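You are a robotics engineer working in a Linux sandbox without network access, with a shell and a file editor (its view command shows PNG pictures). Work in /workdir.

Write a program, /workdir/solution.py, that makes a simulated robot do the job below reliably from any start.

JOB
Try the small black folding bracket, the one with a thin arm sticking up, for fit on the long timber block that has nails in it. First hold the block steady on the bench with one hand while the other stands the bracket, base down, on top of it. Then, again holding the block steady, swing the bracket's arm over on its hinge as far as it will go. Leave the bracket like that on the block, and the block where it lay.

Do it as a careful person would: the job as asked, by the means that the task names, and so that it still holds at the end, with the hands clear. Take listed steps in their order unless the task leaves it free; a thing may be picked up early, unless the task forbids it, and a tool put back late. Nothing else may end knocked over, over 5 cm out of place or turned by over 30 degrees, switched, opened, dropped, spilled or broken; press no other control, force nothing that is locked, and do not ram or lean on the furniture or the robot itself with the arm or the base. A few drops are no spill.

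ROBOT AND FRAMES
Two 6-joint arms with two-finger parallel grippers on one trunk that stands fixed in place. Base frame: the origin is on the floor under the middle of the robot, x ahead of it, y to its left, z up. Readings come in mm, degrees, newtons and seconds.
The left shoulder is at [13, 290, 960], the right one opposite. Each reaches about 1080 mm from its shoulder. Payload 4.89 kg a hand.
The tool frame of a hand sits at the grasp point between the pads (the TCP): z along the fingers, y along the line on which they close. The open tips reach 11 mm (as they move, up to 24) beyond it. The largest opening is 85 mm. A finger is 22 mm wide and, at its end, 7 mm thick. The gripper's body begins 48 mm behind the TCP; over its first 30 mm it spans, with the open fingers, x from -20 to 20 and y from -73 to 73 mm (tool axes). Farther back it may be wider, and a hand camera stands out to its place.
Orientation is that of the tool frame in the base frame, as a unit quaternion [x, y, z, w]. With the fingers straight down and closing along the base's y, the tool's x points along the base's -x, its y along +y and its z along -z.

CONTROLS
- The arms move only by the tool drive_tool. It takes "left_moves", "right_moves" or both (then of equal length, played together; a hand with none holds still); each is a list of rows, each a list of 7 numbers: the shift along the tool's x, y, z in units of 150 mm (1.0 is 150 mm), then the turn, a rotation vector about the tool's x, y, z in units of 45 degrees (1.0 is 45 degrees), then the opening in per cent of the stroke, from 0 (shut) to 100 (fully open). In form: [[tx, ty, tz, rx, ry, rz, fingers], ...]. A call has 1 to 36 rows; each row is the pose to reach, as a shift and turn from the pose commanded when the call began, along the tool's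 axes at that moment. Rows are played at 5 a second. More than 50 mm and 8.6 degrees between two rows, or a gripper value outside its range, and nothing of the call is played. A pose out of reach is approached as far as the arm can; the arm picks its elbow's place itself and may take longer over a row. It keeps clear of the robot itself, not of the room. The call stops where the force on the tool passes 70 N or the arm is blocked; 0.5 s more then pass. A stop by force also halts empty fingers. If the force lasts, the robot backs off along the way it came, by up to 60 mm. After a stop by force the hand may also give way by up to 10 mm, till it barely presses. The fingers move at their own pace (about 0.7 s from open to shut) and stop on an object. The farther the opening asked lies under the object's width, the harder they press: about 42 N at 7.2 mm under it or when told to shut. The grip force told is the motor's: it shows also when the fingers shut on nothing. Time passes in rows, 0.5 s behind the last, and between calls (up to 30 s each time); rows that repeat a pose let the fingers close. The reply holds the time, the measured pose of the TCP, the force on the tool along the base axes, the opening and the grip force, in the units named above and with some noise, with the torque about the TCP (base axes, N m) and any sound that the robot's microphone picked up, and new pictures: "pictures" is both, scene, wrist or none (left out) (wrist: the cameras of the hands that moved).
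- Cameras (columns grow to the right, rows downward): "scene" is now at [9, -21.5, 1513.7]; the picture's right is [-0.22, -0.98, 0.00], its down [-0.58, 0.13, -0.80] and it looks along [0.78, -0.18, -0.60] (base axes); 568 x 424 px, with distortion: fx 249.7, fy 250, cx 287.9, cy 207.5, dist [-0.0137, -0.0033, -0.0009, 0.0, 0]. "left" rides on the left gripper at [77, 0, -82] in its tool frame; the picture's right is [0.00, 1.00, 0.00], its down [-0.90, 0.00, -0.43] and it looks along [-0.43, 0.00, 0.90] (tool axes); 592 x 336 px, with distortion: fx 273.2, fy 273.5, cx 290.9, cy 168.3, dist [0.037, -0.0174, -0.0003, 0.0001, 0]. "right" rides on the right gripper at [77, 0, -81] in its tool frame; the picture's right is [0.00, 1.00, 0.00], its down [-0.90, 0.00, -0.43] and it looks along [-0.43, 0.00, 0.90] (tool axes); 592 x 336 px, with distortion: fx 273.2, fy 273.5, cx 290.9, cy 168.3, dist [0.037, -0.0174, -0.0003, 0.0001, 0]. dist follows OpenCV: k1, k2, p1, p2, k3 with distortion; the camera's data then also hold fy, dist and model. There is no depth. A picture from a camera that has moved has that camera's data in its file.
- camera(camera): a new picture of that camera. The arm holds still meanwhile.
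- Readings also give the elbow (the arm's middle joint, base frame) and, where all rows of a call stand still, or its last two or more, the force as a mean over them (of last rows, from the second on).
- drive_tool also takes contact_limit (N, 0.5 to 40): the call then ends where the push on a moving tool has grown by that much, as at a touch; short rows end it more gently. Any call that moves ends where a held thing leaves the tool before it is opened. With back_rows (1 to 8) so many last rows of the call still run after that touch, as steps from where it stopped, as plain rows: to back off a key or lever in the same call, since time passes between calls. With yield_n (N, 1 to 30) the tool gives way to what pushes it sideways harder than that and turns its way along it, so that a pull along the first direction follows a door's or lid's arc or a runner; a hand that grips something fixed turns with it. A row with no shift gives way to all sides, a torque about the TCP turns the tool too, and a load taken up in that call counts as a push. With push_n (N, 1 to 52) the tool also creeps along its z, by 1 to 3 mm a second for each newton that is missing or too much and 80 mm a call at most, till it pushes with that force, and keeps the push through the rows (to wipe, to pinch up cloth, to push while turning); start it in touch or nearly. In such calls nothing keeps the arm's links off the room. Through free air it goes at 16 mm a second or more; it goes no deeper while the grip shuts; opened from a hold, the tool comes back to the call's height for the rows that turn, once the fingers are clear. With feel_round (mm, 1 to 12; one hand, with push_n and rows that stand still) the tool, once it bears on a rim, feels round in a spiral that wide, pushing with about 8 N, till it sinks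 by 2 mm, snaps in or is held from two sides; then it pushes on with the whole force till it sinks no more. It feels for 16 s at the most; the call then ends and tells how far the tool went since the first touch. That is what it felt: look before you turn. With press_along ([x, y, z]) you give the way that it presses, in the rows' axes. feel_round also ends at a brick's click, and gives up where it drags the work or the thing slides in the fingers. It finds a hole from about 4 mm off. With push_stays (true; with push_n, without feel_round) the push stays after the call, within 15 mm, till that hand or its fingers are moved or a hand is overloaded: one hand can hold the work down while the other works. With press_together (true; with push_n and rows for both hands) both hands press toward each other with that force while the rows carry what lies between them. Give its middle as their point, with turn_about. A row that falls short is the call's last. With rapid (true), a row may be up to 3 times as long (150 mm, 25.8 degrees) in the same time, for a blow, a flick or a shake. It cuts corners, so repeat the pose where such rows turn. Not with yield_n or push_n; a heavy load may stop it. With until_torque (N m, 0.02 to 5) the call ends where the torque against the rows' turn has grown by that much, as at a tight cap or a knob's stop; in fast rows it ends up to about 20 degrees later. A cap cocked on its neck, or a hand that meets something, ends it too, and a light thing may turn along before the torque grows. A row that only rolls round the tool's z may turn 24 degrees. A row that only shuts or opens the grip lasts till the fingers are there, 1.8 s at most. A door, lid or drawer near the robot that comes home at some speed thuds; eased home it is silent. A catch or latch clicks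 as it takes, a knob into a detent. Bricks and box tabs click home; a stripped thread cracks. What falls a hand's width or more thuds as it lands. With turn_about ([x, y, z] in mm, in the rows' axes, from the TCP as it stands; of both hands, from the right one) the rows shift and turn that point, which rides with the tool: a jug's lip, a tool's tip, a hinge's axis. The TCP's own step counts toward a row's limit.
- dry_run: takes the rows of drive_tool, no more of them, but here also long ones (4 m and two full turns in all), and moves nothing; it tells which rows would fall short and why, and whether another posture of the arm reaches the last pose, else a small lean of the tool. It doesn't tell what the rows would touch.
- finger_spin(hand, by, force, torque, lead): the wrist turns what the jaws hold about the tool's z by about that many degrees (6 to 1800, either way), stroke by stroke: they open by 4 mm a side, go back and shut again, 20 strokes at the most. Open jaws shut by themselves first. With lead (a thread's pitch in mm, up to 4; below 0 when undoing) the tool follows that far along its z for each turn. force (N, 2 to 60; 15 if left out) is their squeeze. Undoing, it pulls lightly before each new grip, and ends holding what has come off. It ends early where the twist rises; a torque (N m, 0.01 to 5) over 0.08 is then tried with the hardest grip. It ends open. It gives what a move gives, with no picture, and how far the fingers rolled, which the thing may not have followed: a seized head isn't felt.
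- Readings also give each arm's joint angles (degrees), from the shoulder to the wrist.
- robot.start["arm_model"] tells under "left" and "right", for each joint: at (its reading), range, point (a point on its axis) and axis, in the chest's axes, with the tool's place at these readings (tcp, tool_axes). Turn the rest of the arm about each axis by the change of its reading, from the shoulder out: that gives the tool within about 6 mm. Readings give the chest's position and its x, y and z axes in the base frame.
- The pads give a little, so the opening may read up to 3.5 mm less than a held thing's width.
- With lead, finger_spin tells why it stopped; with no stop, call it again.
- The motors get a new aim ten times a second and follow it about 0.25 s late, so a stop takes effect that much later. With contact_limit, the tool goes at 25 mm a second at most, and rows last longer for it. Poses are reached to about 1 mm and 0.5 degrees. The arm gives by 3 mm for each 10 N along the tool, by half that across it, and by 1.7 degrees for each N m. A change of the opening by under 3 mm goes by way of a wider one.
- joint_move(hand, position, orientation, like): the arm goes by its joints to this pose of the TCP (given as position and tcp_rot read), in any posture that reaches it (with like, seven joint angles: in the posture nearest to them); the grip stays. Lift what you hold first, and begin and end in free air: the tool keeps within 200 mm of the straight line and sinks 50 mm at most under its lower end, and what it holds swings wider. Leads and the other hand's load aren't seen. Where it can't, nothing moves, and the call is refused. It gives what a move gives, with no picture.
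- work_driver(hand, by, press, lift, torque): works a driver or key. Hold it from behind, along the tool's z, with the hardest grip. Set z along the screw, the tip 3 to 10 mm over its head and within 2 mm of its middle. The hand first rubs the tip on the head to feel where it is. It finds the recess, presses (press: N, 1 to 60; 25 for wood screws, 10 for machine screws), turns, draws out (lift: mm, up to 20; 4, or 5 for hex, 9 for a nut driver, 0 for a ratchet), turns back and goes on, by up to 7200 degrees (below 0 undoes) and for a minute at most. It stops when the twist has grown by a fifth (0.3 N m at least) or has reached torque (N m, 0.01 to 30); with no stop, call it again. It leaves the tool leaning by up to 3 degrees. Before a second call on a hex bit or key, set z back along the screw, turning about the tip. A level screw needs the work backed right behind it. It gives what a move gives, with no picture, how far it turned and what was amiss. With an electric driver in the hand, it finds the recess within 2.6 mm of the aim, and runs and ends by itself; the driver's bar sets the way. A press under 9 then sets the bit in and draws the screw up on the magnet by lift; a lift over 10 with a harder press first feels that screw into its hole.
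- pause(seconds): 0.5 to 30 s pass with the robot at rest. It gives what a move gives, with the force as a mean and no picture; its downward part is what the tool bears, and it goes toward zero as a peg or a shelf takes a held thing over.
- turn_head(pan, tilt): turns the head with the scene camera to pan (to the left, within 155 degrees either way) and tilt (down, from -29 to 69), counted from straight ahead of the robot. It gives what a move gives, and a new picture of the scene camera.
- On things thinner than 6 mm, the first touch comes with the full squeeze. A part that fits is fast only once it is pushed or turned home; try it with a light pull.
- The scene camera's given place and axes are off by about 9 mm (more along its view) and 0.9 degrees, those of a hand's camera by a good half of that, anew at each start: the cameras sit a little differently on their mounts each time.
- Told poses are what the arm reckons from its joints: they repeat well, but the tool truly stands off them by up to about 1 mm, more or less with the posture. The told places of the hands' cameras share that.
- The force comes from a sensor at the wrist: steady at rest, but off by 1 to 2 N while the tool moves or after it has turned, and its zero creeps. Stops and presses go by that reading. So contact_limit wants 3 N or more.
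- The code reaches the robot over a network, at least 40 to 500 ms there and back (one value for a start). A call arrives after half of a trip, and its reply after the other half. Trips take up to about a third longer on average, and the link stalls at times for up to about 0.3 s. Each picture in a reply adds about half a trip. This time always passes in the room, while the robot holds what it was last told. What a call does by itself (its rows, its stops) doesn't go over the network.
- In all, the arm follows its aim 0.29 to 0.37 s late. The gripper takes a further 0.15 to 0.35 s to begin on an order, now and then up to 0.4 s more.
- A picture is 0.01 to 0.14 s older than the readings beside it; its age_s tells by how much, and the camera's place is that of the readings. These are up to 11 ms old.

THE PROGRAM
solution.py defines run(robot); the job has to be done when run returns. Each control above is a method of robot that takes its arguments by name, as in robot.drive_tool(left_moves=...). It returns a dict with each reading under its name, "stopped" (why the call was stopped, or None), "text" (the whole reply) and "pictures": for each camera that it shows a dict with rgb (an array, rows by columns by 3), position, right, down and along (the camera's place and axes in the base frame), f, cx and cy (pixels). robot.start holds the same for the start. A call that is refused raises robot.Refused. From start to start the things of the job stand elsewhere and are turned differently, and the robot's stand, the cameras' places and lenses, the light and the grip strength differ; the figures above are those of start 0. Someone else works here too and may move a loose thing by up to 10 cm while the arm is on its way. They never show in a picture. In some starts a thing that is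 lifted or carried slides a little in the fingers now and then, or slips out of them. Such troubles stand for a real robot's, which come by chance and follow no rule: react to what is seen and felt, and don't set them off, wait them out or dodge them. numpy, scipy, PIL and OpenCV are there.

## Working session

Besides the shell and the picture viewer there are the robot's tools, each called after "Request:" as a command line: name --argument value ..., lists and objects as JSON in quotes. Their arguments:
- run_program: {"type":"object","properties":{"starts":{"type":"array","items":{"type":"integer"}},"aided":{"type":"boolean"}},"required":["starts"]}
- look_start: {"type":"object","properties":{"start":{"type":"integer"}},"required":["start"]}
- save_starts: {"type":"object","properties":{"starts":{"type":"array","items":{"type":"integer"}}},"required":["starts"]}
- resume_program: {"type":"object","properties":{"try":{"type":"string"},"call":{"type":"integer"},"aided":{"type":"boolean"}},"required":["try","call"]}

Start 0 reads:
t: 0.0
left_position: [455.3, 132.9, 1225.4]
left_tcp_rot: [0.0, 1.0, 0.0, 0.0]
left_ft_force: [0.0, 0.0, 0.0]
left_wrist_torque: [0.0, 0.0, 0.0]
left_gripper_width: 85.2
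left_grip_force: 0.1
left_joint angles: [20.0, -1.8, 0.0, 79.6, 77.8, 90.0, 20.1]
left_elbow: [44.9, 418.0, 1385.2]
right_position: [348.8, -170.3, 1281.2]
right_tcp_rot: [0.0, 1.0, 0.001, 0.0]
right_ft_force: [0.0, 0.0, 0.0]
right_wrist_torque: [0.0, 0.0, 0.0]
right_gripper_width: 85.2
right_grip_force: 0.2
right_joint angles: [20.3, -14.2, 0.0, 81.5, 67.4, 89.9, 20.3]
right_elbow: [-39.8, -450.0, 1372.0]
chest position: [-0.1, -0.1, 960.0]
chest axes: [[1.0, 0.0, 0.0], [0.0, 1.0, 0.0], [0.0, 0.0, 1.0]]
head pan, tilt: [-12.7, 36.7]
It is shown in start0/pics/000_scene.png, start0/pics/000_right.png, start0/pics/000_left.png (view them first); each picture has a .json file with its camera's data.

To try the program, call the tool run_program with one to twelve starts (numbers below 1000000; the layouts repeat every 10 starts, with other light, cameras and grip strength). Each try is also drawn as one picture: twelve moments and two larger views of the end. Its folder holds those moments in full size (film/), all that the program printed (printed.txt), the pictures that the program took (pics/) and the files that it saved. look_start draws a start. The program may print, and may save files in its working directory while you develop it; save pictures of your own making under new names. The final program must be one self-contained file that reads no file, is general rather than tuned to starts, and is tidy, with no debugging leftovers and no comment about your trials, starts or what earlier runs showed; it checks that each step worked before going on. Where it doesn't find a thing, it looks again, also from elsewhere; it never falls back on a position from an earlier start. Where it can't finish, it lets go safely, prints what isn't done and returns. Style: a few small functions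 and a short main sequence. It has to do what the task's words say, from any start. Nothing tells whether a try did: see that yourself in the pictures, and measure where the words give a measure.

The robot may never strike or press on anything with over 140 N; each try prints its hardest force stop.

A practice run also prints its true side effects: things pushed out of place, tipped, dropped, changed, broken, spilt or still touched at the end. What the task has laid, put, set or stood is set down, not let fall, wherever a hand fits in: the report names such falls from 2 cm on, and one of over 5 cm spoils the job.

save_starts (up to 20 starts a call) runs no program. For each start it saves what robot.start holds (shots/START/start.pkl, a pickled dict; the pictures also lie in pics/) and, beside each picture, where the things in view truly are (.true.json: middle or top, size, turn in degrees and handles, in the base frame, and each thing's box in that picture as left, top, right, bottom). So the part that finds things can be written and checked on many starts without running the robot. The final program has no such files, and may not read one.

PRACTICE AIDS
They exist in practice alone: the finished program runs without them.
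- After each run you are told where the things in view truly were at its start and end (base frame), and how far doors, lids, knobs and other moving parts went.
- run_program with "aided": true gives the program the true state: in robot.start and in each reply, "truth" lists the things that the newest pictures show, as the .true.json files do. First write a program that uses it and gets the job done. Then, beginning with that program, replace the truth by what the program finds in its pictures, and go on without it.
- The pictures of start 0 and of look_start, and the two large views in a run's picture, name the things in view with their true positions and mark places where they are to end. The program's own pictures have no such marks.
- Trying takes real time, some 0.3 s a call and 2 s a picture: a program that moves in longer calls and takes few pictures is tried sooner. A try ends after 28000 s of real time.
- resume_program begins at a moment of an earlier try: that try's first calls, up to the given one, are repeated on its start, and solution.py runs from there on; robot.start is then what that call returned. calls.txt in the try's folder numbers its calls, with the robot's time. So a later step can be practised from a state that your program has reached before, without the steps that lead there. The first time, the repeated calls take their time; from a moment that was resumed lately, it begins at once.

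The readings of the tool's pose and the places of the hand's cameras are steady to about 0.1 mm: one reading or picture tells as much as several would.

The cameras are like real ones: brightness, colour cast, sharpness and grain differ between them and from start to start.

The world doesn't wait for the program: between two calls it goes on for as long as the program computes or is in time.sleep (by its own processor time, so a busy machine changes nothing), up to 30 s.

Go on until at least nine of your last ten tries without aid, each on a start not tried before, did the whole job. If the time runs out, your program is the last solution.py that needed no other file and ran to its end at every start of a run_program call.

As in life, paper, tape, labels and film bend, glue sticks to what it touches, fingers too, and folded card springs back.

```bash
cd /workdir; ls -laR . | head -50; cat start0/pics/*.json; nproc; python -V
```

```text
.:
total 16
drwxr-xr-x  4 agent agent 4096 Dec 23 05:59 .
drwxr-xr-x 22 root  root  4096 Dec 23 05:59 ..
drwxr-xr-x  2 agent agent 4096 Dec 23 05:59 pics
drwxr-xr-x  3 agent agent 4096 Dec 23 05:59 start0

./pics:
total 8
drwxr-xr-x 2 agent agent 4096 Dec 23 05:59 .
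drwxr-xr-x 4 agent agent 4096 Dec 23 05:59 ..

./start0:
total 12
drwxr-xr-x 3 agent agent 4096 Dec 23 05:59 .
drwxr-xr-x 4 agent agent 4096 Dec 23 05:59 ..
drwxr-xr-x 2 agent agent 4096 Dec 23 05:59 pics

./start0/pics:
total 876
drwxr-xr-x 2 agent agent   4096 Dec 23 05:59 .
drwxr-xr-x 3 agent agent   4096 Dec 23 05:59 ..
-rw-r--r-- 1 agent agent    266 Jan  1  1970 000_left.json
-rw-r--r-- 1 agent agent 251306 Jan  1  1970 000_left.png
-rw-r--r-- 1 agent agent    272 Jan  1  1970 000_right.json
-rw-r--r-- 1 agent agent 269859 Jan  1  1970 000_right.png
-rw-r--r-- 1 agent agent    272 Jan  1  1970 000_scene.json
-rw-r--r-- 1 agent agent 351426 Jan  1  1970 000_scene.png
{"position": [379.4, 132.5, 1305.7], "right": [0.0001, 1.0, 0.0], "down": [0.9027, -0.0001, 0.4302], "along": [0.4302, -0.0, -0.9027], "f": 273.2, "cx": 290.9, "cy": 168.3, "fy": 273.5, "dist": [0.037, -0.0174, -0.0003, 0.0001, 0], "model": "radial", "age_s": 0.022}{"position": [272.4, -169.9, 1362.7], "right": [0.0004, 1.0, 0.0021], "down": [0.9026, -0.0013, 0.4303], "along": [0.4303, 0.0018, -0.9026], "f": 273.2, "cx": 290.9, "cy": 168.3, "fy": 273.5, "dist": [0.037, -0.0174, -0.0003, 0.0001, 0], "model": "radial", "age_s": 0.032}{"position": [9.0, -21.5, 1513.7], "right": [-0.2204, -0.9754, 0.0], "down": [-0.5824, 0.1316, -0.8022], "along": [0.7825, -0.1768, -0.5971], "f": 249.7, "cx": 287.9, "cy": 207.5, "fy": 250.0, "dist": [-0.0137, -0.0033, -0.0009, 0.0, 0], "model": "radial", "age_s": 0.028}2
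Python 3.13.15
```

View /workdir/start0/pics/000_scene.png

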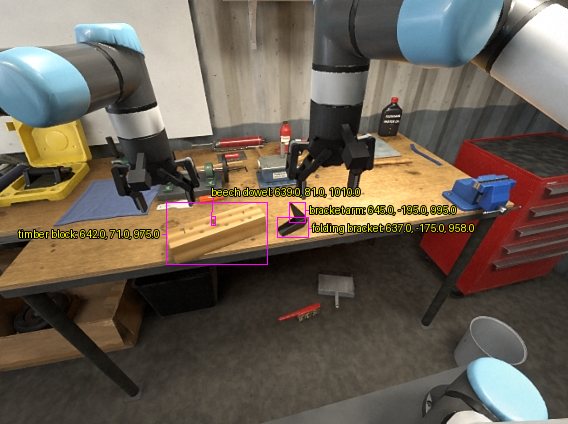

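View /workdir/start0/pics/000_right.png

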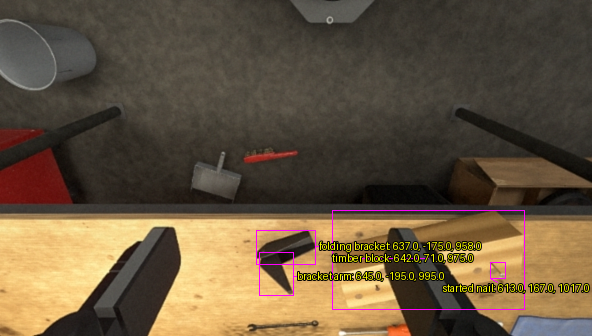

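View /workdir/start0/pics/000_left.png

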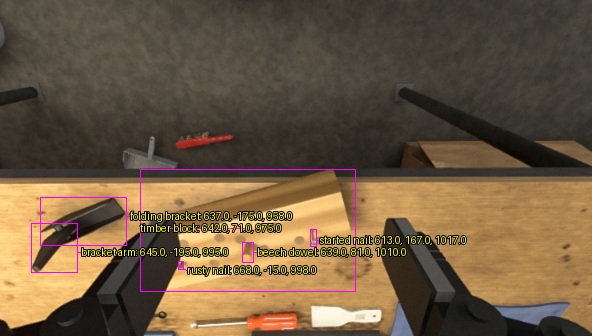

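Request:
save_starts --starts '[0,1,2,3,4,5,6,7,8,9,10,11,12,13,14,15,16,17,18,19]'

```text
shots/0: start.pkl, pics/000_scene.true.json, pics/000_right.true.json, pics/000_left.true.json
shots/1: start.pkl, pics/000_scene.true.json, pics/000_right.true.json, pics/000_left.true.json
shots/2: start.pkl, pics/000_scene.true.json, pics/000_right.true.json, pics/000_left.true.json
shots/3: start.pkl, pics/000_scene.true.json, pics/000_right.true.json, pics/000_left.true.json
shots/4: start.pkl, pics/000_scene.true.json, pics/000_right.true.json, pics/000_left.true.json
shots/5: start.pkl, pics/000_scene.true.json, pics/000_right.true.json, pics/000_left.true.json
shots/6: start.pkl, pics/000_scene.true.json, pics/000_right.true.json, pics/000_left.true.json
shots/7: start.pkl, pics/000_scene.true.json, pics/000_right.true.json, pics/000_left.true.json
shots/8: start.pkl, pics/000_scene.true.json, pics/000_right.true.json, pics/000_left.true.json
shots/9: start.pkl, pics/000_scene.true.json, pics/000_right.true.json, pics/000_left.true.json
shots/10: start.pkl, pics/000_scene.true.json, pics/000_right.true.json, pics/000_left.true.json
shots/11: start.pkl, pics/000_scene.true.json, pics/000_right.true.json, pics/000_left.true.json
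shots/12: start.pkl, pics/000_scene.true.json, pics/000_right.true.json, pics/000_left.true.json
shots/13: start.pkl, pics/000_scene.true.json, pics/000_right.true.json, pics/000_left.true.json
shots/14: start.pkl, pics/000_scene.true.json, pics/000_right.true.json, pics/000_left.true.json
shots/15: start.pkl, pics/000_scene.true.json, pics/000_right.true.json, pics/000_left.true.json
shots/16: start.pkl, pics/000_scene.true.json, pics/000_right.true.json, pics/000_left.true.json
shots/17: start.pkl, pics/000_scene.true.json, pics/000_right.true.json, pics/000_left.true.json
shots/18: start.pkl, pics/000_scene.true.json, pics/000_right.true.json, pics/000_left.true.json
shots/19: start.pkl, pics/000_scene.true.json, pics/000_right.true.json, pics/000_left.true.json
```

```bash
cd /workdir; ls -R shots/0; cat shots/0/pics/*.true.json; python -c "
import pickle
s=pickle.load(open('shots/0/start.pkl','rb'))
for k,v in s.items():
    if k=='pictures':
        for c,p in v.items(): print(c,{a:(b if a!='rgb' else b.shape) for a,b in p.items()})
    else: print(k,repr(v))
"
```

```text
shots/0:
pics
start.pkl

shots/0/pics:
000_left.json
000_left.png
000_left.true.json
000_right.json
000_right.png
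000_right.true.json
000_scene.json
000_scene.png
000_scene.true.json
{"time_s": 0.0, "things": [{"name": "timber block", "centre": [642.0, 71.0, 975.0], "size": [300.0, 90.0, 70.0], "yaw": -73.0, "tilt": 0, "foot_top_z": [940.0, 1010.0], "box": [140, 169, 355, 291]}, {"name": "folding bracket", "centre": [637.0, -175.0, 958.0], "size": [108.0, 32.0, 36.0], "yaw": 112.0, "tilt": 0, "foot_top_z": [940.0, 976.0], "box": [40, 197, 126, 245]}, {"name": "bracket arm", "centre": [645.0, -195.0, 995.0], "handles": [[645.0, -172.0, 1026.0]], "moves": "turns", "axis": [-0.93, -0.37, 0.0], "pivot": [651.0, -212.0, 960.0], "now": 0.0, "shut_open": [0.0, 55.0], "box": [31, 223, 77, 272]}, {"name": "started nail", "centre": [613.0, 167.0, 1017.0], "moves": "slides", "axis": [0.0, 0.0, -1.0], "now": 0.0, "shut_open": [0.0, 28.0], "box": [310, 229, 316, 246]}, {"name": "beech dowel", "centre": [639.0, 81.0, 1010.0], "moves": "slides", "axis": [0.0, 0.0, -1.0], "now": 0.0, "shut_open": [0.0, 25.0], "box": [242, 242, 253, 262]}, {"name": "rusty nail", "centre": [668.0, -15.0, 998.0], "moves": "slides", "axis": [0.0, 0.0, 1.0], "now": 0.0, "shut_open": [0.0, 30.0], "box": [178, 261, 183, 269]}]}{"time_s": 0.0, "things": [{"name": "timber block", "centre": [642.0, 71.0, 975.0], "size": [300.0, 90.0, 70.0], "yaw": -73.0, "tilt": 0, "foot_top_z": [940.0, 1010.0], "box": [332, 210, 524, 309]}, {"name": "folding bracket", "centre": [637.0, -175.0, 958.0], "size": [108.0, 32.0, 36.0], "yaw": 112.0, "tilt": 0, "foot_top_z": [940.0, 976.0], "box": [256, 230, 315, 264]}, {"name": "bracket arm", "centre": [645.0, -195.0, 995.0], "handles": [[645.0, -172.0, 1026.0]], "moves": "turns", "axis": [-0.93, -0.37, 0.0], "pivot": [651.0, -212.0, 960.0], "now": 0.0, "shut_open": [0.0, 55.0], "box": [259, 252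, 293, 295]}, {"name": "started nail", "centre": [613.0, 167.0, 1017.0], "moves": "slides", "axis": [0.0, 0.0, -1.0], "now": 0.0, "shut_open": [0.0, 28.0], "box": [490, 262, 505, 278]}, {"name": "beech dowel", "centre": [639.0, 81.0, 1010.0], "moves": "slides", "axis": [0.0, 0.0, -1.0], "now": 0.0, "shut_open": [0.0, 25.0]}, {"name": "rusty nail", "centre": [668.0, -15.0, 998.0], "moves": "slides", "axis": [0.0, 0.0, 1.0], "now": 0.0, "shut_open": [0.0, 30.0]}]}{"time_s": 0.0, "things": [{"name": "timber block", "centre": [642.0, 71.0, 975.0], "size": [300.0, 90.0, 70.0], "yaw": -73.0, "tilt": 0, "foot_top_z": [940.0, 1010.0], "box": [166, 202, 267, 264]}, {"name": "folding bracket", "centre": [637.0, -175.0, 958.0], "size": [108.0, 32.0, 36.0], "yaw": 112.0, "tilt": 0, "foot_top_z": [940.0, 976.0], "box": [277, 217, 308, 237]}, {"name": "bracket arm", "centre": [645.0, -195.0, 995.0], "handles": [[645.0, -172.0, 1026.0]], "moves": "turns", "axis": [-0.93, -0.37, 0.0], "pivot": [651.0, -212.0, 960.0], "now": 0.0, "shut_open": [0.0, 55.0], "box": [289, 202, 305, 222]}, {"name": "started nail", "centre": [613.0, 167.0, 1017.0], "moves": "slides", "axis": [0.0, 0.0, -1.0], "now": 0.0, "shut_open": [0.0, 28.0]}, {"name": "beech dowel", "centre": [639.0, 81.0, 1010.0], "moves": "slides", "axis": [0.0, 0.0, -1.0], "now": 0.0, "shut_open": [0.0, 25.0], "box": [211, 216, 215, 225]}, {"name": "rusty nail", "centre": [668.0, -15.0, 998.0], "moves": "slides", "axis": [0.0, 0.0, 1.0], "now": 0.0, "shut_open": [0.0, 30.0]}]}stopped None
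text 't: 0.0\nleft_position: [455.3, 132.9, 1225.4]\nleft_tcp_rot: [0.0, 1.0, 0.0, 0.0]\nleft_ft_force: [0.0, 0.0, 0.0]\nleft_wrist_torque: [0.0, 0.0, 0.0]\nleft_gripper_width: 85.2\nleft_grip_force: 0.1\nleft_joint angles: [20.0, -1.8, 0.0, 79.6, 77.8, 90.0, 20.1]\nleft_elbow: [44.9, 418.0, 1385.2]\nright_position: [348.8, -170.3, 1281.2]\nright_tcp_rot: [0.0, 1.0, 0.001, 0.0]\nright_ft_force: [0.0, 0.0, 0.0]\nright_wrist_torque: [0.0, 0.0, 0.0]\nright_gripper_width: 85.2\nright_grip_force: 0.2\nright_joint angles: [20.3, -14.2, 0.0, 81.5, 67.4, 89.9, 20.3]\nright_elbow: [-39.8, -450.0, 1372.0]\nchest position: [-0.1, -0.1, 960.0]\nchest axes: [[1.0, 0.0, 0.0], [0.0, 1.0, 0.0], [0.0, 0.0, 1.0]]\nhead pan, tilt: [-12.7, 36.7]'
t 0.0
left_position [455.3, 132.9, 1225.4]
left_tcp_rot [0.0, 1.0, 0.0, 0.0]
left_ft_force [0.0, 0.0, 0.0]
left_wrist_torque [0.0, 0.0, 0.0]
left_gripper_width 85.2
left_grip_force 0.1
left_joint angles [20.0, -1.8, 0.0, 79.6, 77.8, 90.0, 20.1]
left_elbow [44.9, 418.0, 1385.2]
right_position [348.8, -170.3, 1281.2]
right_tcp_rot [0.0, 1.0, 0.001, 0.0]
right_ft_force [0.0, 0.0, 0.0]
right_wrist_torque [0.0, 0.0, 0.0]
right_gripper_width 85.2
right_grip_force 0.2
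right_joint angles [20.3, -14.2, 0.0, 81.5, 67.4, 89.9, 20.3]
right_elbow [-39.8, -450.0, 1372.0]
chest position [-0.1, -0.1, 960.0]
chest axes [[1.0, 0.0, 0.0], [0.0, 1.0, 0.0], [0.0, 0.0, 1.0]]
head pan, tilt [-12.7, 36.7]
scene {'position': array([   9. ,  -21.5, 1513.7]), 'right': array([-0.2204, -0.9754,  0.    ]), 'down': array([-0.5824,  0.1316, -0.8022]), 'along': array([ 0.7825, -0.1768, -0.5971]), 'f': 249.7, 'cx': 287.9, 'cy': 207.5, 'fy': 250.0, 'dist': array([-0.0137, -0.0033, -0.0009,  0.    ,  0.    ]), 'model': 'radial', 'age_s': 0.028, 'rgb': (424, 568, 3)}
right {'position': array([ 272.4, -169.9, 1362.7]), 'right': array([4.0e-04, 1.0e+00, 2.1e-03]), 'down': array([ 0.9026, -0.0013,  0.4303]), 'along': array([ 0.4303,  0.0018, -0.9026]), 'f': 273.2, 'cx': 290.9, 'cy': 168.3, 'fy': 273.5, 'dist': array([ 0.037 , -0.0174, -0.0003,  0.0001,  0.    ]), 'model': 'radial', 'age_s': 0.032, 'rgb': (336, 592, 3)}
left {'position': array([ 379.4,  132.5, 1305.7]), 'right': array([1.e-04, 1.e+00, 0.e+00]), 'down': array([ 9.027e-01, -1.000e-04,  4.302e-01]), 'along': array([ 0.4302, -0.    , -0.9027]), 'f': 273.2, 'cx': 290.9, 'cy': 168.3, 'fy': 273.5, 'dist': array([ 0.037 , -0.0174, -0.0003,  0.0001,  0.    ]), 'model': 'radial', 'age_s': 0.022, 'rgb': (336, 592, 3)}
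arm_model {'left': {'at': [20.05, -1.81, 0.0, 79.65, 77.84, 89.98, 20.07], 'range': [[-170.0, 170.0], [-95.0, 112.0], [0.0, 0.0], [2.0, 164.0], [-66.0, 273.0], [-170.0, 170.0], [-175.0, 175.0]], 'point': [[60.0, 420.0, 0.0], [12.7, 290.4, 0.0], [12.7, 290.4, 0.0], [45.0, 418.0, 424.8], [405.0, 286.7, 507.4], [361.5, 167.4, 507.4], [455.4, 133.1, 407.4]], 'axis': [[0.0, 0.0, -1.0], [0.3428, 0.9394, 0.0], [0.0, 0.0, 0.0], [0.3428, 0.9394, 0.0], [-0.3428, -0.9394, 0.0], [0.9394, -0.3428, 0.0], [0.0001, 0.0003, 1.0]], 'slides': [False, False, False, False, False, False, False], 'tcp': [455.4, 133.0, 265.3], 'tool_axes': [[-1.0, -0.0004, 0.0001], [-0.0004, 1.0, -0.0003], [-0.0001, -0.0003, -1.0]]}, 'right': {'at': [20.26, -14.24, 0.0, 81.54, 67.35, 89.92, 20.26], 'range': [[-170.0, 170.0], [-95.0, 112.0], [0.0, 0.0], [2.0, 164.0], [-66.0, 273.0], [-170.0, 170.0], [-175.0, 175.0]], 'point': [[60.0, -420.0, 0.0], [12.2, -290.5, 0.0], [12.2, -290.5, 0.0], [-40.5, -449.6, 411.9], [298.8, -324.4, 563.2], [254.8, -205.3, 563.2], [348.6, -170.5, 463.3]], 'axis': [[0.0, 0.0, 1.0], [-0.3463, 0.9381, 0.0], [0.0, 0.0, 0.0], [-0.3463, 0.9381, 0.0], [0.3463, -0.9381, 0.0], [-0.9381, -0.3463, -0.0009], [0.0003, 0.0016, -1.0]], 'slides': [False, False, False, False, False, False, False], 'tcp': [348.7, -170.2, 321.3], 'tool_axes': [[-1.0, -0.0001, -0.0003], [-0.0001, 1.0, 0.0016], [0.0003, 0.0016, -1.0]]}}
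```

```bash
cd /workdir; python -c "
from PIL import Image
import numpy as np
for g in range(2):
  W=Image.new('RGB',(568*3,424*2))
  for i in range(5):
    W.paste(Image.open(f'shots/{g*5+i}/pics/000_scene.png'),((i%3)*568,(i//3)*424))
  W.save(f'm{g}.png')
"
```

```text
(no output)
```

View /workdir/m0.png

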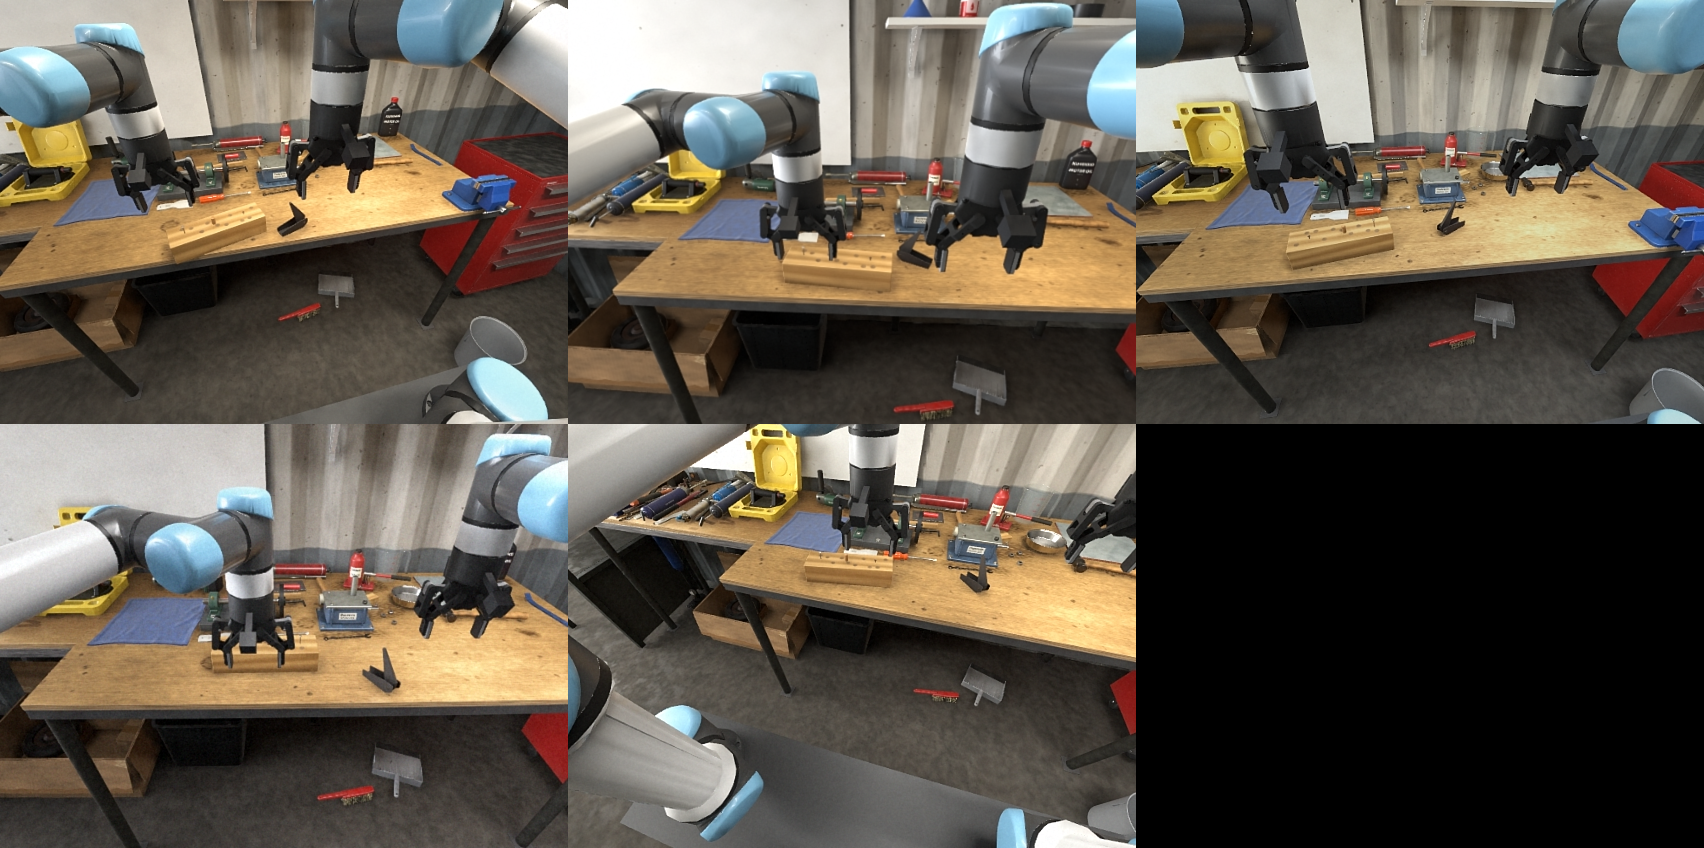

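View /workdir/m1.png

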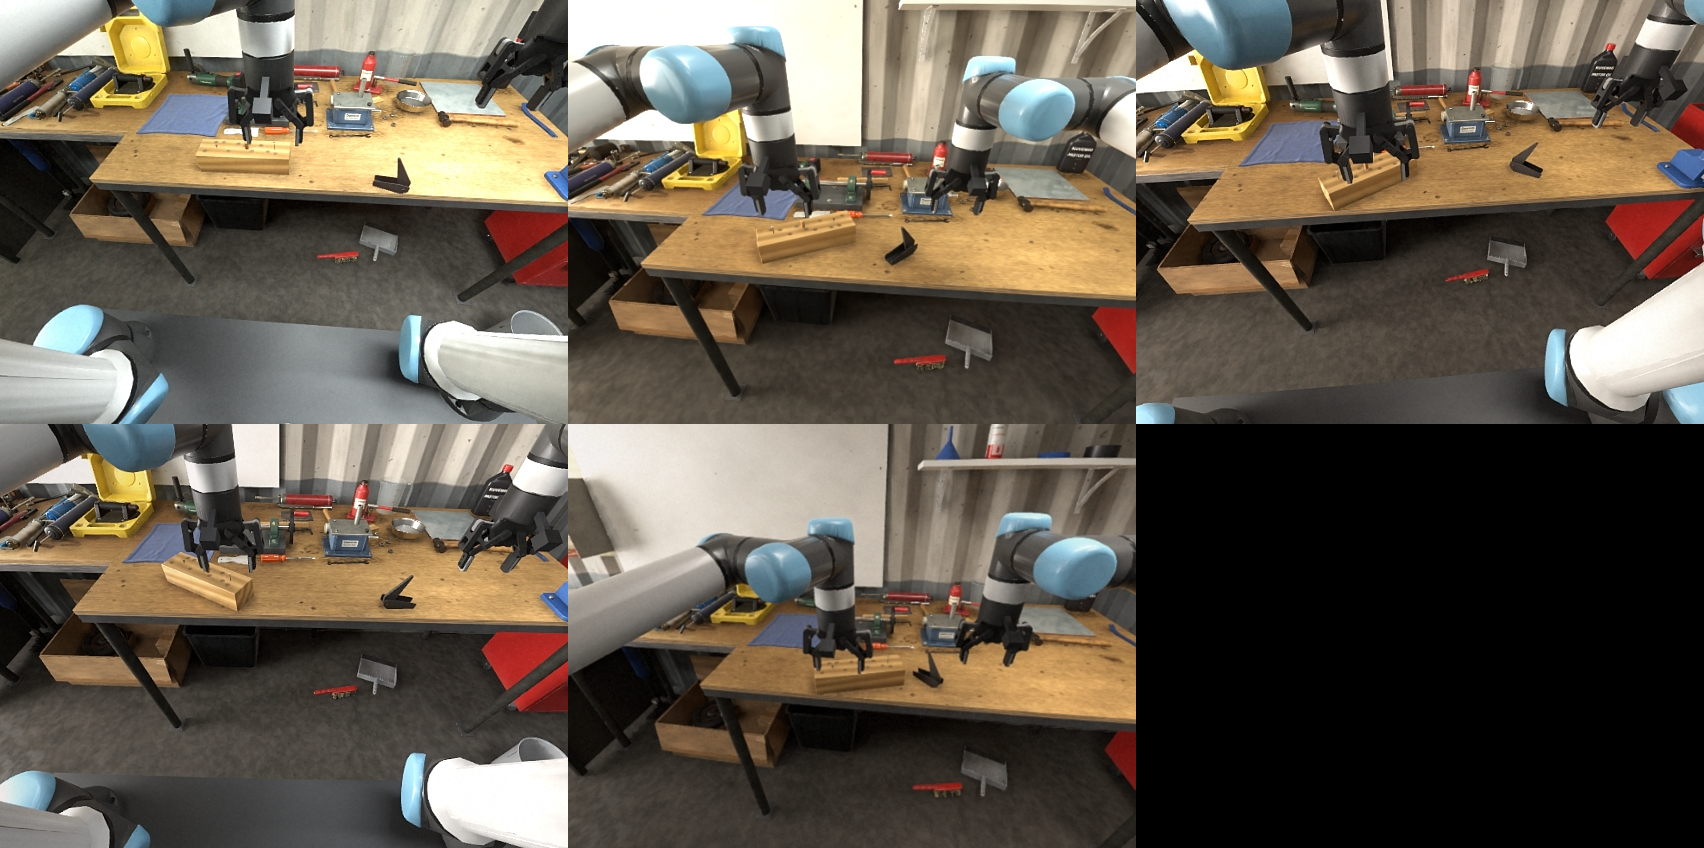

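```bash
cd /workdir; python -c "
import pickle,json
for i in range(20):
    s=pickle.load(open(f'shots/{i}/start.pkl','rb'))
    T={}
    for c in ['scene','left','right']:
        for t in json.load(open(f'shots/{i}/pics/000_{c}.true.json'))['things']:
            T.setdefault(t['name'],t)
    print('---',i,s['left_position'],s['left_tcp_rot'],s['right_position'],s['right_tcp_rot'],s['head pan, tilt'],s['chest position'], s['pictures']['scene']['position'])
    if i<12:
      for n,t in T.items():
        print('   ',n,*[t[k] for k in ['centre','size','yaw','foot_top_z','handles','pivot','axis','shut_open'] if k in t and (k!='axis' or 'arm' in n)])
"
```

```text
--- 0 [455.3, 132.9, 1225.4] [0.0, 1.0, 0.0, 0.0] [348.8, -170.3, 1281.2] [0.0, 1.0, 0.001, 0.0] [-12.7, 36.7] [-0.1, -0.1, 960.0] [   9.   -21.5 1513.7]
    timber block [642.0, 71.0, 975.0] [300.0, 90.0, 70.0] -73.0 [940.0, 1010.0]
    folding bracket [637.0, -175.0, 958.0] [108.0, 32.0, 36.0] 112.0 [940.0, 976.0]
    bracket arm [645.0, -195.0, 995.0] [[645.0, -172.0, 1026.0]] [651.0, -212.0, 960.0] [-0.93, -0.37, 0.0] [0.0, 55.0]
    started nail [613.0, 167.0, 1017.0] [0.0, 28.0]
    beech dowel [639.0, 81.0, 1010.0] [0.0, 25.0]
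    rusty nail [668.0, -15.0, 998.0] [0.0, 30.0]
--- 1 [461.4, 110.1, 1208.5] [0.001, 1.0, -0.001, 0.0] [357.2, -150.4, 1271.7] [0.0, 1.0, 0.002, -0.001] [3.1, 27.2] [0.1, -0.0, 960.2] [  16.7    5.5 1530.3]
    timber block [719.0, 83.0, 975.0] [300.0, 90.0, 70.0] -94.0 [940.0, 1010.0]
    folding bracket [806.0, -144.0, 958.0] [108.0, 32.0, 36.0] -116.0 [940.0, 976.0]
    bracket arm [815.0, -124.0, 995.0] [[798.0, -140.0, 1026.0]] [823.0, -108.0, 960.0] [0.9, -0.44, 0.0] [0.0, 55.0]
    beech dowel [720.0, 93.0, 1010.0] [0.0, 25.0]
    started nail [727.0, 183.0, 1017.0] [0.0, 28.0]
    rusty nail [712.0, -7.0, 998.0] [0.0, 30.0]
--- 2 [368.6, 121.9, 1288.6] [0.0, 1.0, 0.0, 0.0] [394.1, -263.9, 1277.9] [0.0, 1.0, 0.0, 0.001] [-7.0, 34.2] [-0.2, -0.0, 959.9] [  12.3  -12.  1517.8]
    timber block [636.0, 166.0, 975.0] [300.0, 90.0, 70.0] 101.0 [940.0, 1010.0]
    folding bracket [703.0, -189.0, 958.0] [108.0, 32.0, 36.0] -56.0 [940.0, 976.0]
    bracket arm [690.0, -171.0, 995.0] [[695.0, -194.0, 1026.0]] [680.0, -156.0, 960.0] [0.83, 0.55, 0.0] [0.0, 55.0]
    beech dowel [638.0, 156.0, 1010.0] [0.0, 25.0]
    started nail [654.0, 68.0, 1017.0] [0.0, 28.0]
--- 3 [473.1, 41.0, 1165.8] [0.0, 1.0, 0.0, 0.0] [465.3, -312.2, 1235.6] [-0.002, 1.0, 0.0, 0.001] [-2.2, 33.5] [-0.0, 0.1, 960.0] [  13.5   -3.8 1519.1]
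    timber block [745.0, 36.0, 975.0] [300.0, 90.0, 70.0] 91.0 [940.0, 1010.0]
    folding bracket [653.0, -283.0, 958.0] [108.0, 32.0, 36.0] 32.0 [940.0, 976.0]
    bracket arm [635.0, -295.0, 995.0] [[657.0, -290.0, 1026.0]] [619.0, -304.0, 960.0] [-0.53, 0.85, 0.0] [0.0, 55.0]
    beech dowel [745.0, 26.0, 1010.0] [0.0, 25.0]
    started nail [746.0, -64.0, 1017.0] [0.0, 28.0]
    rusty nail [744.0, 126.0, 998.0] [0.0, 30.0]
--- 4 [458.9, 120.1, 1225.5] [0.0, 1.0, -0.001, 0.0] [478.8, -291.3, 1253.7] [0.0, 1.0, 0.0, 0.0] [16.1, 48.7] [0.2, -0.0, 960.1] [  -2.8   24.1 1494.2]
    timber block [712.0, 244.0, 975.0] [300.0, 90.0, 70.0] -81.0 [940.0, 1010.0]
    folding bracket [781.0, -189.0, 958.0] [108.0, 32.0, 36.0] 37.0 [940.0, 976.0]
    bracket arm [763.0, -202.0, 995.0] [[786.0, -196.0, 1026.0]] [749.0, -213.0, 960.0] [-0.61, 0.8, 0.0] [0.0, 55.0]
    rusty nail [726.0, 155.0, 998.0] [0.0, 30.0]
    beech dowel [710.0, 254.0, 1010.0] [0.0, 25.0]
--- 5 [384.0, 58.0, 1229.5] [0.0, 1.0, 0.0, 0.0] [430.4, -358.8, 1293.0] [0.0, 1.0, 0.001, 0.0] [4.0, 50.4] [0.1, 0.2, 960.0] [-1.4000e+00  5.9000e+00  1.4917e+03]
    timber block [633.0, 191.0, 975.0] [300.0, 90.0, 70.0] 91.0 [940.0, 1010.0]
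    folding bracket [557.0, -285.0, 958.0] [108.0, 32.0, 36.0] 69.0 [940.0, 976.0]
    bracket arm [549.0, -306.0, 995.0] [[565.0, -288.0, 1026.0]] [543.0, -323.0, 960.0] [-0.94, 0.35, 0.0] [0.0, 55.0]
    started nail [634.0, 91.0, 1017.0] [0.0, 28.0]
    beech dowel [633.0, 181.0, 1010.0] [0.0, 25.0]
--- 6 [436.6, 186.4, 1226.7] [0.0, 1.0, 0.0, 0.0] [533.3, -172.1, 1186.5] [0.0, 1.0, 0.0, 0.0] [4.9, 32.2] [0.1, 0.1, 960.1] [  13.9    8.5 1521.4]
    timber block [666.0, 222.0, 975.0] [300.0, 90.0, 70.0] -65.0 [940.0, 1010.0]
    folding bracket [633.0, -78.0, 958.0] [108.0, 32.0, 36.0] 131.0 [940.0, 976.0]
    bracket arm [648.0, -94.0, 995.0] [[640.0, -72.0, 1026.0]] [660.0, -108.0, 960.0] [-0.76, -0.65, 0.0] [0.0, 55.0]
    started nail [623.0, 312.0, 1017.0] [0.0, 28.0]
    beech dowel [662.0, 231.0, 1010.0] [0.0, 25.0]
    rusty nail [705.0, 141.0, 998.0] [0.0, 30.0]
    black combination spanner [826.0, -184.0, 942.0] [166.0, 22.0, 5.0] -84.0 [940.0, 945.0]
    gearbox cover [940.0, -190.0, 1028.0] [-1.0, 1.0]
--- 7 [384.6, 54.3, 1215.2] [0.0, 1.0, 0.0, 0.0] [534.6, -476.1, 1211.9] [0.0, 1.0, 0.0, 0.0] [-3.8, 45.0] [-0.1, 0.1, 960.0] [   4.2   -5.9 1500. ]
    timber block [694.0, 121.0, 975.0] [300.0, 90.0, 70.0] -59.0 [940.0, 1010.0]
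    folding bracket [714.0, -401.0, 958.0] [108.0, 32.0, 36.0] -123.0 [940.0, 976.0]
    bracket arm [726.0, -383.0, 995.0] [[707.0, -396.0, 1026.0]] [736.0, -367.0, 960.0] [0.84, -0.55, 0.0] [0.0, 55.0]
    started nail [643.0, 207.0, 1017.0] [0.0, 28.0]
    beech dowel [689.0, 130.0, 1010.0] [0.0, 25.0]
--- 8 [458.8, 121.0, 1193.0] [0.0, 1.0, 0.0, 0.0] [470.8, -409.4, 1201.5] [0.0, 1.0, 0.0, 0.001] [0.6, 48.3] [0.1, 0.0, 959.8] [1.0000e+00 9.0000e-01 1.4949e+03]
    timber block [701.0, 261.0, 975.0] [300.0, 90.0, 70.0] 61.0 [940.0, 1010.0]
    folding bracket [636.0, -355.0, 958.0] [108.0, 32.0, 36.0] -87.0 [940.0, 976.0]
    bracket arm [635.0, -333.0, 995.0] [[628.0, -355.0, 1026.0]] [634.0, -315.0, 960.0] [1.0, 0.06, 0.0] [0.0, 55.0]
    started nail [653.0, 173.0, 1017.0] [0.0, 28.0]
    beech dowel [696.0, 252.0, 1010.0] [0.0, 25.0]
--- 9 [461.4, 110.4, 1195.6] [0.0, 1.0, 0.0, 0.0] [518.3, -213.1, 1197.6] [0.0, 1.0, 0.0, 0.0] [7.7, 28.3] [0.0, 0.2, 959.9] [  15.4   13.6 1528.3]
    timber block [711.0, 98.0, 975.0] [300.0, 90.0, 70.0] 105.0 [940.0, 1010.0]
    folding bracket [741.0, -139.0, 958.0] [108.0, 32.0, 36.0] 45.0 [940.0, 976.0]
    bracket arm [726.0, -155.0, 995.0] [[747.0, -145.0, 1026.0]] [713.0, -167.0, 960.0] [-0.71, 0.7, 0.0] [0.0, 55.0]
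    rusty nail [688.0, 185.0, 998.0] [0.0, 30.0]
    beech dowel [714.0, 88.0, 1010.0] [0.0, 25.0]
    started nail [737.0, 1.0, 1017.0] [0.0, 28.0]
--- 10 [445.5, 163.5, 1206.8] [0.0, 1.0, 0.0, 0.0] [404.2, -246.9, 1271.4] [0.0, 1.0, -0.001, 0.0] [11.2, 47.4] [0.1, -0.0, 959.9] [4.0000e-01 1.7000e+01 1.4963e+03]
    timber block [642.0, 71.0, 975.0] [300.0, 90.0, 70.0] -73.0 [940.0, 1010.0]
    folding bracket [637.0, -175.0, 958.0] [108.0, 32.0, 36.0] 112.0 [940.0, 976.0]
    bracket arm [645.0, -195.0, 995.0] [[644.0, -172.0, 1026.0]] [651.0, -212.0, 960.0] [-0.93, -0.37, 0.0] [0.0, 55.0]
    started nail [613.0, 167.0, 1017.0] [0.0, 28.0]
    beech dowel [639.0, 80.0, 1010.0] [0.0, 25.0]
--- 11 [371.4, 111.9, 1261.8] [0.0, 1.0, 0.0, 0.0] [432.1, -195.0, 1260.7] [0.0, 1.0, 0.0, 0.0] [6.8, 28.0] [-0.1, 0.0, 960.1] [  15.8   12.1 1528.8]
    timber block [719.0, 83.0, 975.0] [300.0, 90.0, 70.0] -95.0 [940.0, 1010.0]
    folding bracket [806.0, -144.0, 958.0] [108.0, 32.0, 36.0] -116.0 [940.0, 976.0]
    bracket arm [815.0, -124.0, 995.0] [[798.0, -140.0, 1026.0]] [823.0, -108.0, 960.0] [0.9, -0.44, 0.0] [0.0, 55.0]
    beech dowel [720.0, 93.0, 1010.0] [0.0, 25.0]
    started nail [727.0, 183.0, 1017.0] [0.0, 28.0]
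--- 12 [462.9, 104.3, 1188.6] [-0.001, 1.0, 0.0, 0.0] [419.4, -222.0, 1283.2] [-0.001, 1.0, 0.0, 0.001] [5.2, 35.1] [0.1, 0.1, 960.1] [  12.     9.  1516.4]
--- 13 [463.0, 103.0, 1203.6] [0.0, 1.0, 0.0, 0.0] [423.0, -368.1, 1220.0] [0.0, 1.0, 0.0, 0.0] [-4.3, 44.5] [-0.1, 0.1, 959.9] [   4.6   -6.7 1500.8]
--- 14 [455.3, 131.4, 1224.2] [0.0, 1.0, -0.001, -0.001] [481.0, -287.5, 1235.3] [0.0, 1.0, 0.0, 0.0] [15.2, 34.5] [-0.1, 0.0, 959.9] [   9.4   25.8 1517.4]
--- 15 [454.3, 137.3, 1219.1] [0.001, 1.0, 0.0, 0.0] [523.3, -381.8, 1228.1] [0.0, 1.0, -0.002, 0.0] [-5.0, 53.5] [0.1, 0.1, 960.0] [  -5.1   -7.1 1487.3]
--- 16 [436.1, 185.9, 1244.2] [0.0, 1.0, 0.0, 0.0] [507.0, -239.1, 1186.8] [0.0, 1.0, 0.0, 0.0] [9.9, 36.9] [-0.1, -0.1, 960.1] [   9.8   16.8 1513.4]
--- 17 [473.3, 33.0, 1166.5] [0.0, 1.0, -0.001, 0.001] [582.8, -486.1, 1190.7] [0.0, 1.0, 0.0, 0.0] [-11.1, 40.7] [-0.0, 0.0, 959.9] [   6.5  -18.2 1506.8]
--- 18 [386.6, 41.7, 1232.8] [-0.001, 1.0, 0.001, 0.001] [460.3, -319.2, 1225.9] [0.0, 1.0, 0.0, 0.001] [2.5, 36.3] [0.0, 0.0, 960.1] [  11.6    4.2 1514.3]
--- 19 [360.2, 142.1, 1290.5] [0.0, 1.0, 0.0, 0.0] [484.6, -281.3, 1190.9] [0.0, 1.0, 0.0, 0.0] [-3.4, 44.6] [-0.1, 0.1, 960.3] [   4.5   -5.3 1500.6]
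```

```bash
cd /workdir; mkdir -p dev; cat > dev/lib.py <<'EOF'
import numpy as np, cv2, pickle
from scipy.spatial.transform import Rotation as Rot

def down(yaw, lean=0.0):
    """fingers down; yaw 0: camera on the robot's side (tool x = -X)."""
    return Rot.from_euler('z', yaw, degrees=True) * Rot.from_euler('y', 180 + lean, degrees=True)

class Bot:
    def __init__(s, robot):
        s.r = robot; s.last = dict(robot.start); s.grip = {'left': 100, 'right': 100}
    def pose(s, h):
        return np.array(s.last[h + '_position'], float), Rot.from_quat(s.last[h + '_tcp_rot'])
    def upd(s, rep):
        s.last.update(rep); return rep
    def rows(s, h, p, R, grip=None, step=40, turn=7.5, hold=0):
        p0, R0 = s.pose(h)
        d = R0.inv().apply(np.asarray(p, float) - p0); w = (R0.inv() * R).as_rotvec(degrees=True)
        n = int(max(1, np.ceil(np.linalg.norm(d) / step), np.ceil(np.linalg.norm(w) / turn)))
        if grip is not None: s.grip[h] = grip
        rows = [[*(d * k / n / 150), *(w * k / n / 45), s.grip[h]] for k in range(1, n + 1)]
        rows += [rows[-1]] * hold
        return [[float(v) for v in r] for r in rows]
    def move(s, h, p, R, grip=None, step=40, turn=7.5, hold=0, **kw):
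        while True:
            rows = s.rows(h, p, R, grip, step, turn, hold)
            if len(rows) <= 36:
                return s.upd(s.r.drive_tool(**{h + '_moves': rows}, **kw))
            rep = s.upd(s.r.drive_tool(**{h + '_moves': rows[:30]}))
            if rep['stopped']: return rep
def truth(rep):
    return {t['name']: t for t in rep['truth']}
EOF
cat dev/lib.py > solution.py; cat >> solution.py <<'EOF'
def cam_pose(target, yaw, elev, dist):
    # camera looks at the target, heading yaw, pitched down by elev
    R = down(yaw, -(90 - elev - 25.5))
    along = R.apply([-0.43, 0, 0.903])
    return np.array(target) - along * dist - R.apply([77, 0, -81]), R
def run(robot):
    b = Bot(robot)
    print(robot.start['truth'])
    br = np.array([637, -175, 975.]); out = []
    b.move('left', [400, 350, 1250], down(0))
    for yaw, el, d in [(0, 64.5, 280), (0, 90, 200), (22, 64.5, 200), (22, 30, 200), (22, 10, 200), (70, 45, 200), (112, 64.5, 220), (112, 40, 220), (-30, 55, 220), (-68, 70, 230)]:
        p, R = cam_pose(br, yaw, el, d)
        if p[2] < 1040 and el > 35: p[2] = 1040
        if el <= 35: p, R = cam_pose(br + [0, 0, 20], yaw, el, d + 20)
        if el <= 35: b.move('right', p + [0, 0, 120], R)
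        rep = b.move('right', p, R, pictures='wrist'); out.append(rep)
        print(yaw, el, p, rep['right_position'], rep['stopped'], rep['right_joint angles'])
        if el <= 35: b.move('right', p + [0, 0, 120], R)
    bl = np.array([642, 71, 1010.])
    for off, yaw, el, d in [(0, 17, 64.5, 260), (0, 17, 90, 220), (70, 17, 40, 180), (-70, 17, 40, 180)]:
        p, R = cam_pose(bl + off * np.array([np.cos(np.radians(107)), np.sin(np.radians(107)), 0]), yaw, el, d)
        rep = b.move('right', p, R, pictures='wrist'); out.append(rep)
        print(yaw, el, p, rep['right_position'], rep['stopped'])
    print(rep['text'])
    pickle.dump(out, open('survey.pkl', 'wb'))
EOF
python -c "
from solution import *
for el in (90,64.5,30,10):
  p,R=cam_pose([637,-175,975],0,el,200);print(p,R.apply([-0.43,0,0.903]),R.apply([0,0,1]))
"
```

```text
[ 671.75563768 -175.         1068.77209419] [-6.39848147e-04  0.00000000e+00 -1.00015428e+00] [-0.4305111   0.         -0.90258528]
[ 628.  -175.  1074.6] [ 0.43   0.    -0.903] [ 1.2246468e-16  0.0000000e+00 -1.0000000e+00]
[ 573.1688031  -175.         1051.98531225] [ 0.86583909  0.         -0.50063127] [ 0.56640624  0.         -0.82412619]
[ 550.68776777 -175.         1025.51097472] [ 0.98484858  0.         -0.1743051 ] [ 0.81411552  0.         -0.58070296]
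```

Request:
run_program --starts '[0]' --aided true

```text
start 0: the program ran to its end; ended at 38 s after 19 calls; force stops 0; side effects: none; picture: runs/002_start0/film.png
truly, at the start (base frame, mm): timber block middle [642.0, 71.0, 975.0], turned -73.0 degrees; folding bracket middle [637.0, -175.0, 958.0], turned 112.0 degrees; bracket arm middle [645.0, -195.0, 995.0], turned to 0.0 degrees (shut 0.0, open 55.0); started nail middle [613.0, 167.0, 1017.0], slid to 0.0 (shut 0.0, open 28.0); beech dowel middle [639.0, 81.0, 1010.0], slid to 0.0 (shut 0.0, open 25.0); rusty nail middle [668.0, -15.0, 998.0], slid to 0.0 (shut 0.0, open 30.0)
truly, at the end (base frame, mm): timber block middle [642.0, 71.0, 975.0], turned -73.0 degrees; folding bracket middle [637.0, -175.0, 958.0], turned 112.0 degrees; bracket arm middle [645.0, -195.0, 995.0], turned to 0.0 degrees (shut 0.0, open 55.0); rusty nail middle [668.0, -15.0, 998.0], slid to 0.0 (shut 0.0, open 30.0); beech dowel middle [639.0, 81.0, 1010.0], slid to 0.0 (shut 0.0, open 25.0); started nail middle [613.0, 167.0, 1017.0], slid to 0.0 (shut 0.0, open 28.0); orange flat screwdriver middle [880.0, 48.0, 953.0], turned -86.0 degrees; black combination spanner middle [876.0, -184.0, 942.0], turned -84.0 degrees; broad plastic scraper middle [876.0, 248.0, 942.0], turned -87.0 degrees; shaft handwheel middle [1000.0, 97.0, 1019.0], turned to -0.0 degrees (shut 0.0, open 360.0); socket cap screw middle [948.0, -246.0, 1037.0], turned to 0.0 degrees (shut 0.0, open 360.0); gearbox cover middle [990.0, -190.0, 1028.0], slid to 0.0 (shut -1.0, open 1.0); filler pipe middle [1015.0, -220.0, 1067.0], turned to 0.0 degrees (shut 0.0, open 180.0)
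truly, parts that move: bracket arm turns from 0 (shut) to 55 (open) degrees: 0 at the start, 0 to 0 on the way, 0 at the end; started nail slides from 0 (shut) to 28 (open) mm: 0 at the start, 0 to 0 on the way, 0 at the end; beech dowel slides from 0 (shut) to 25 (open) mm: 0 at the start, 0 to 0 on the way, 0 at the end; rusty nail slides from 0 (shut) to 30 (open) mm: 0 at the start, 0 to 0 on the way, 0 at the end; gearbox cover slides from -1 (shut) to 1 (open) mm: 0 at the start, 0 to 0 on the way, 0 at the end; filler pipe turns from 0 (shut) to 180 (open) degrees: 0 at the start, 0 to 0 on the way, 0 at the end; shaft handwheel turns from 0 (shut) to 360 (open) degrees: -0 at the start, -0 to -0 on the way, -0 at the end; hex cover bolt turns from 0 (shut) to 180 (open) degrees: 0 at the start, 0 to 0 on the way, 0 at the end
now': 0.0, 'shut_open': [0.0, 25.0]}, {'name': 'rusty nail', 'centre': [668.0, -15.0, 998.0], 'moves': 'slides', 'axis': [0.0, 0.0, 1.0], 'now': 0.0, 'shut_open': [0.0, 30.0]}]
0 64.5 [ 593.6  -175.   1146.84] [593.5, -175.1, 1146.8] None [11.4, 10.9, 0.0, 77.4, 88.1, 89.9, 11.4]
0 90 [ 671.75563768 -175.         1068.77209419] [671.6, -174.8, 1069.6] None [8.8, 38.3, 0.0, 46.3, 59.6, 86.5, 7.9]
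22 64.5 [ 628.65534531 -178.37145934 1074.6       ] [629.6, -178.6, 1074.1] None [10.4, 15.8, 0.0, 81.9, 97.6, 90.0, -11.5]
22 30 [ 561.76090427 -205.39856788 1081.99793758] [561.8, -205.0, 1081.9] None [4.5, -7.7, 0.0, 120.9, 146.2, 80.2, -14.5]
22 10 [ 538.7099777  -214.71174675 1048.99707665] [538.8, -214.7, 1049.2] None [-0.6, -6.4, 0.0, 140.6, 186.7, 71.6, -13.6]
70 45 [ 622.72717908 -214.21425318 1065.88283078] [622.5, -214.4, 1065.6] None [-0.6, 7.4, 0.0, 97.5, 111.8, 71.5, -69.2]
112 64.5 [ 643.59307604 -191.31843584 1092.66      ] [644.3, -191.3, 1092.6] None [9.1, 16.7, 0.0, 77.9, 94.6, 90.1, -102.7]
112 40 [ 661.27755104 -235.08904742 1074.76744206] [661.6, -234.9, 1074.8] None [-3.9, 19.9, 0.0, 76.8, 85.3, 67.8, -118.0]
-30 55 [ 605.14920694 -156.61093605 1088.14152601] [604.9, -157.1, 1087.7] None [15.8, 10.9, 0.0, 88.4, 106.2, 97.0, 45.1]
-68 70 [ 633.38261954 -166.04666917 1103.20576635] [633.5, -166.5, 1103.4] None [9.4, 16.7, 0.0, 76.2, 91.4, 84.7, 77.4]
17 64.5 [ 608.72059449   60.82546468 1163.78      ] [608.6, 61.3, 1163.5] None
17 90 [ 675.24921941   81.16530651 1123.77517986] [636.6, 69.5, 1146.6] None
17 40 [ 588.84932833  127.94863188 1084.03236473] [588.1, 127.6, 1084.1] None
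17 40 [ 629.78136699   -5.93403395 1084.03236473] [630.2, -6.0, 1085.6] None
t: 38.3
left_position: [399.9, 350.0, 1249.9]
left_tcp_rot: [0.0, 1.0, 0.0, 0.0]
left_ft_force: [0.0, -0.2, -0.2]
left_wrist_torque: [0.02, 0.01, 0.01]
left_gripper_width: 85.2
left_grip_force: 0.1
left_joint angles: [-11.1, -20.4, 0.0, 90.5, 70.1, 90.0, -11.1]
left_elbow: [-83.9, 385.0, 1357.9]
right_position: [630.2, -6.0, 1085.6]
right_tcp_rot: [-0.148, 0.966, 0.032, 0.208]
right_ft_force: [-0.5, 0.8, 1.1]
right_wrist_torque: [-0.09, -0.06, -0.11]
right_gripper_width: 85.2
right_grip_force: 0.1
right_joint angles: [26.3, 17.2, 0.0, 87.7, 129.0, 93.6, 8.1]
right_elbow: [169.9, -358.3, 1366.0]
right joints allow a turn about the tool's z of: [160.0, -180.0]
chest position: [-0.1, -0.1, 960.0]
chest axes: [[1.0, -0.0001, 0.0], [0.0001, 1.0, 0.0], [0.0, 0.0, 1.0]]
head pan, tilt: [-12.7, 36.7]
```

```bash
cd /workdir; ls -R runs | head -60; cat > dev/mont.py <<'EOF'
import sys
from PIL import Image
def mont(files, out, cols=3, scale=1.0):
    ims=[Image.open(f).convert('RGB') if isinstance(f,str) else Image.fromarray(f) for f in files]
    w=max(i.width for i in ims); h=max(i.height for i in ims)
    rows=(len(ims)+cols-1)//cols
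    W=Image.new('RGB',(w*cols,h*rows))
    for k,i in enumerate(ims): W.paste(i,((k%cols)*w,(k//cols)*h))
    if scale!=1: W=W.resize((int(W.width*scale),int(W.height*scale)),Image.LANCZOS)
    W.save(out)
if __name__=='__main__':
    mont(sys.argv[3:],sys.argv[1],int(sys.argv[2]))
EOF
python dev/mont.py m0.png 3 $(ls runs/002_start0/pics/*right.png | tail -14 | head -9);python dev/mont.py m1.png 3 $(ls runs/002_start0/pics/*right.png | tail -5)
```

```text
runs:
002_start0

runs/002_start0:
calls.txt
film
film.png
pics
printed.txt
solution.py
survey.pkl

runs/002_start0/film:
00_0s.png
01_6s.png
02_6s.png
03_11s.png
04_17s.png
05_17s.png
06_23s.png
07_23s.png
08_30s.png
09_37s.png
10_37s.png
11_38s.png

runs/002_start0/pics:
000_left.json
000_left.png
000_right.json
000_right.png
000_scene.json
000_scene.png
002_right.json
002_right.png
003_right.json
003_right.png
005_right.json
005_right.png
007_right.json
007_right.png
011_right.json
011_right.png
014_right.json
014_right.png
015_right.json
015_right.png
016_right.json
016_right.png
018_right.json
018_right.png
019_right.json
019_right.png
021_right.json
021_right.png
022_right.json
022_right.png
023_right.json
023_right.png
025_right.json
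```

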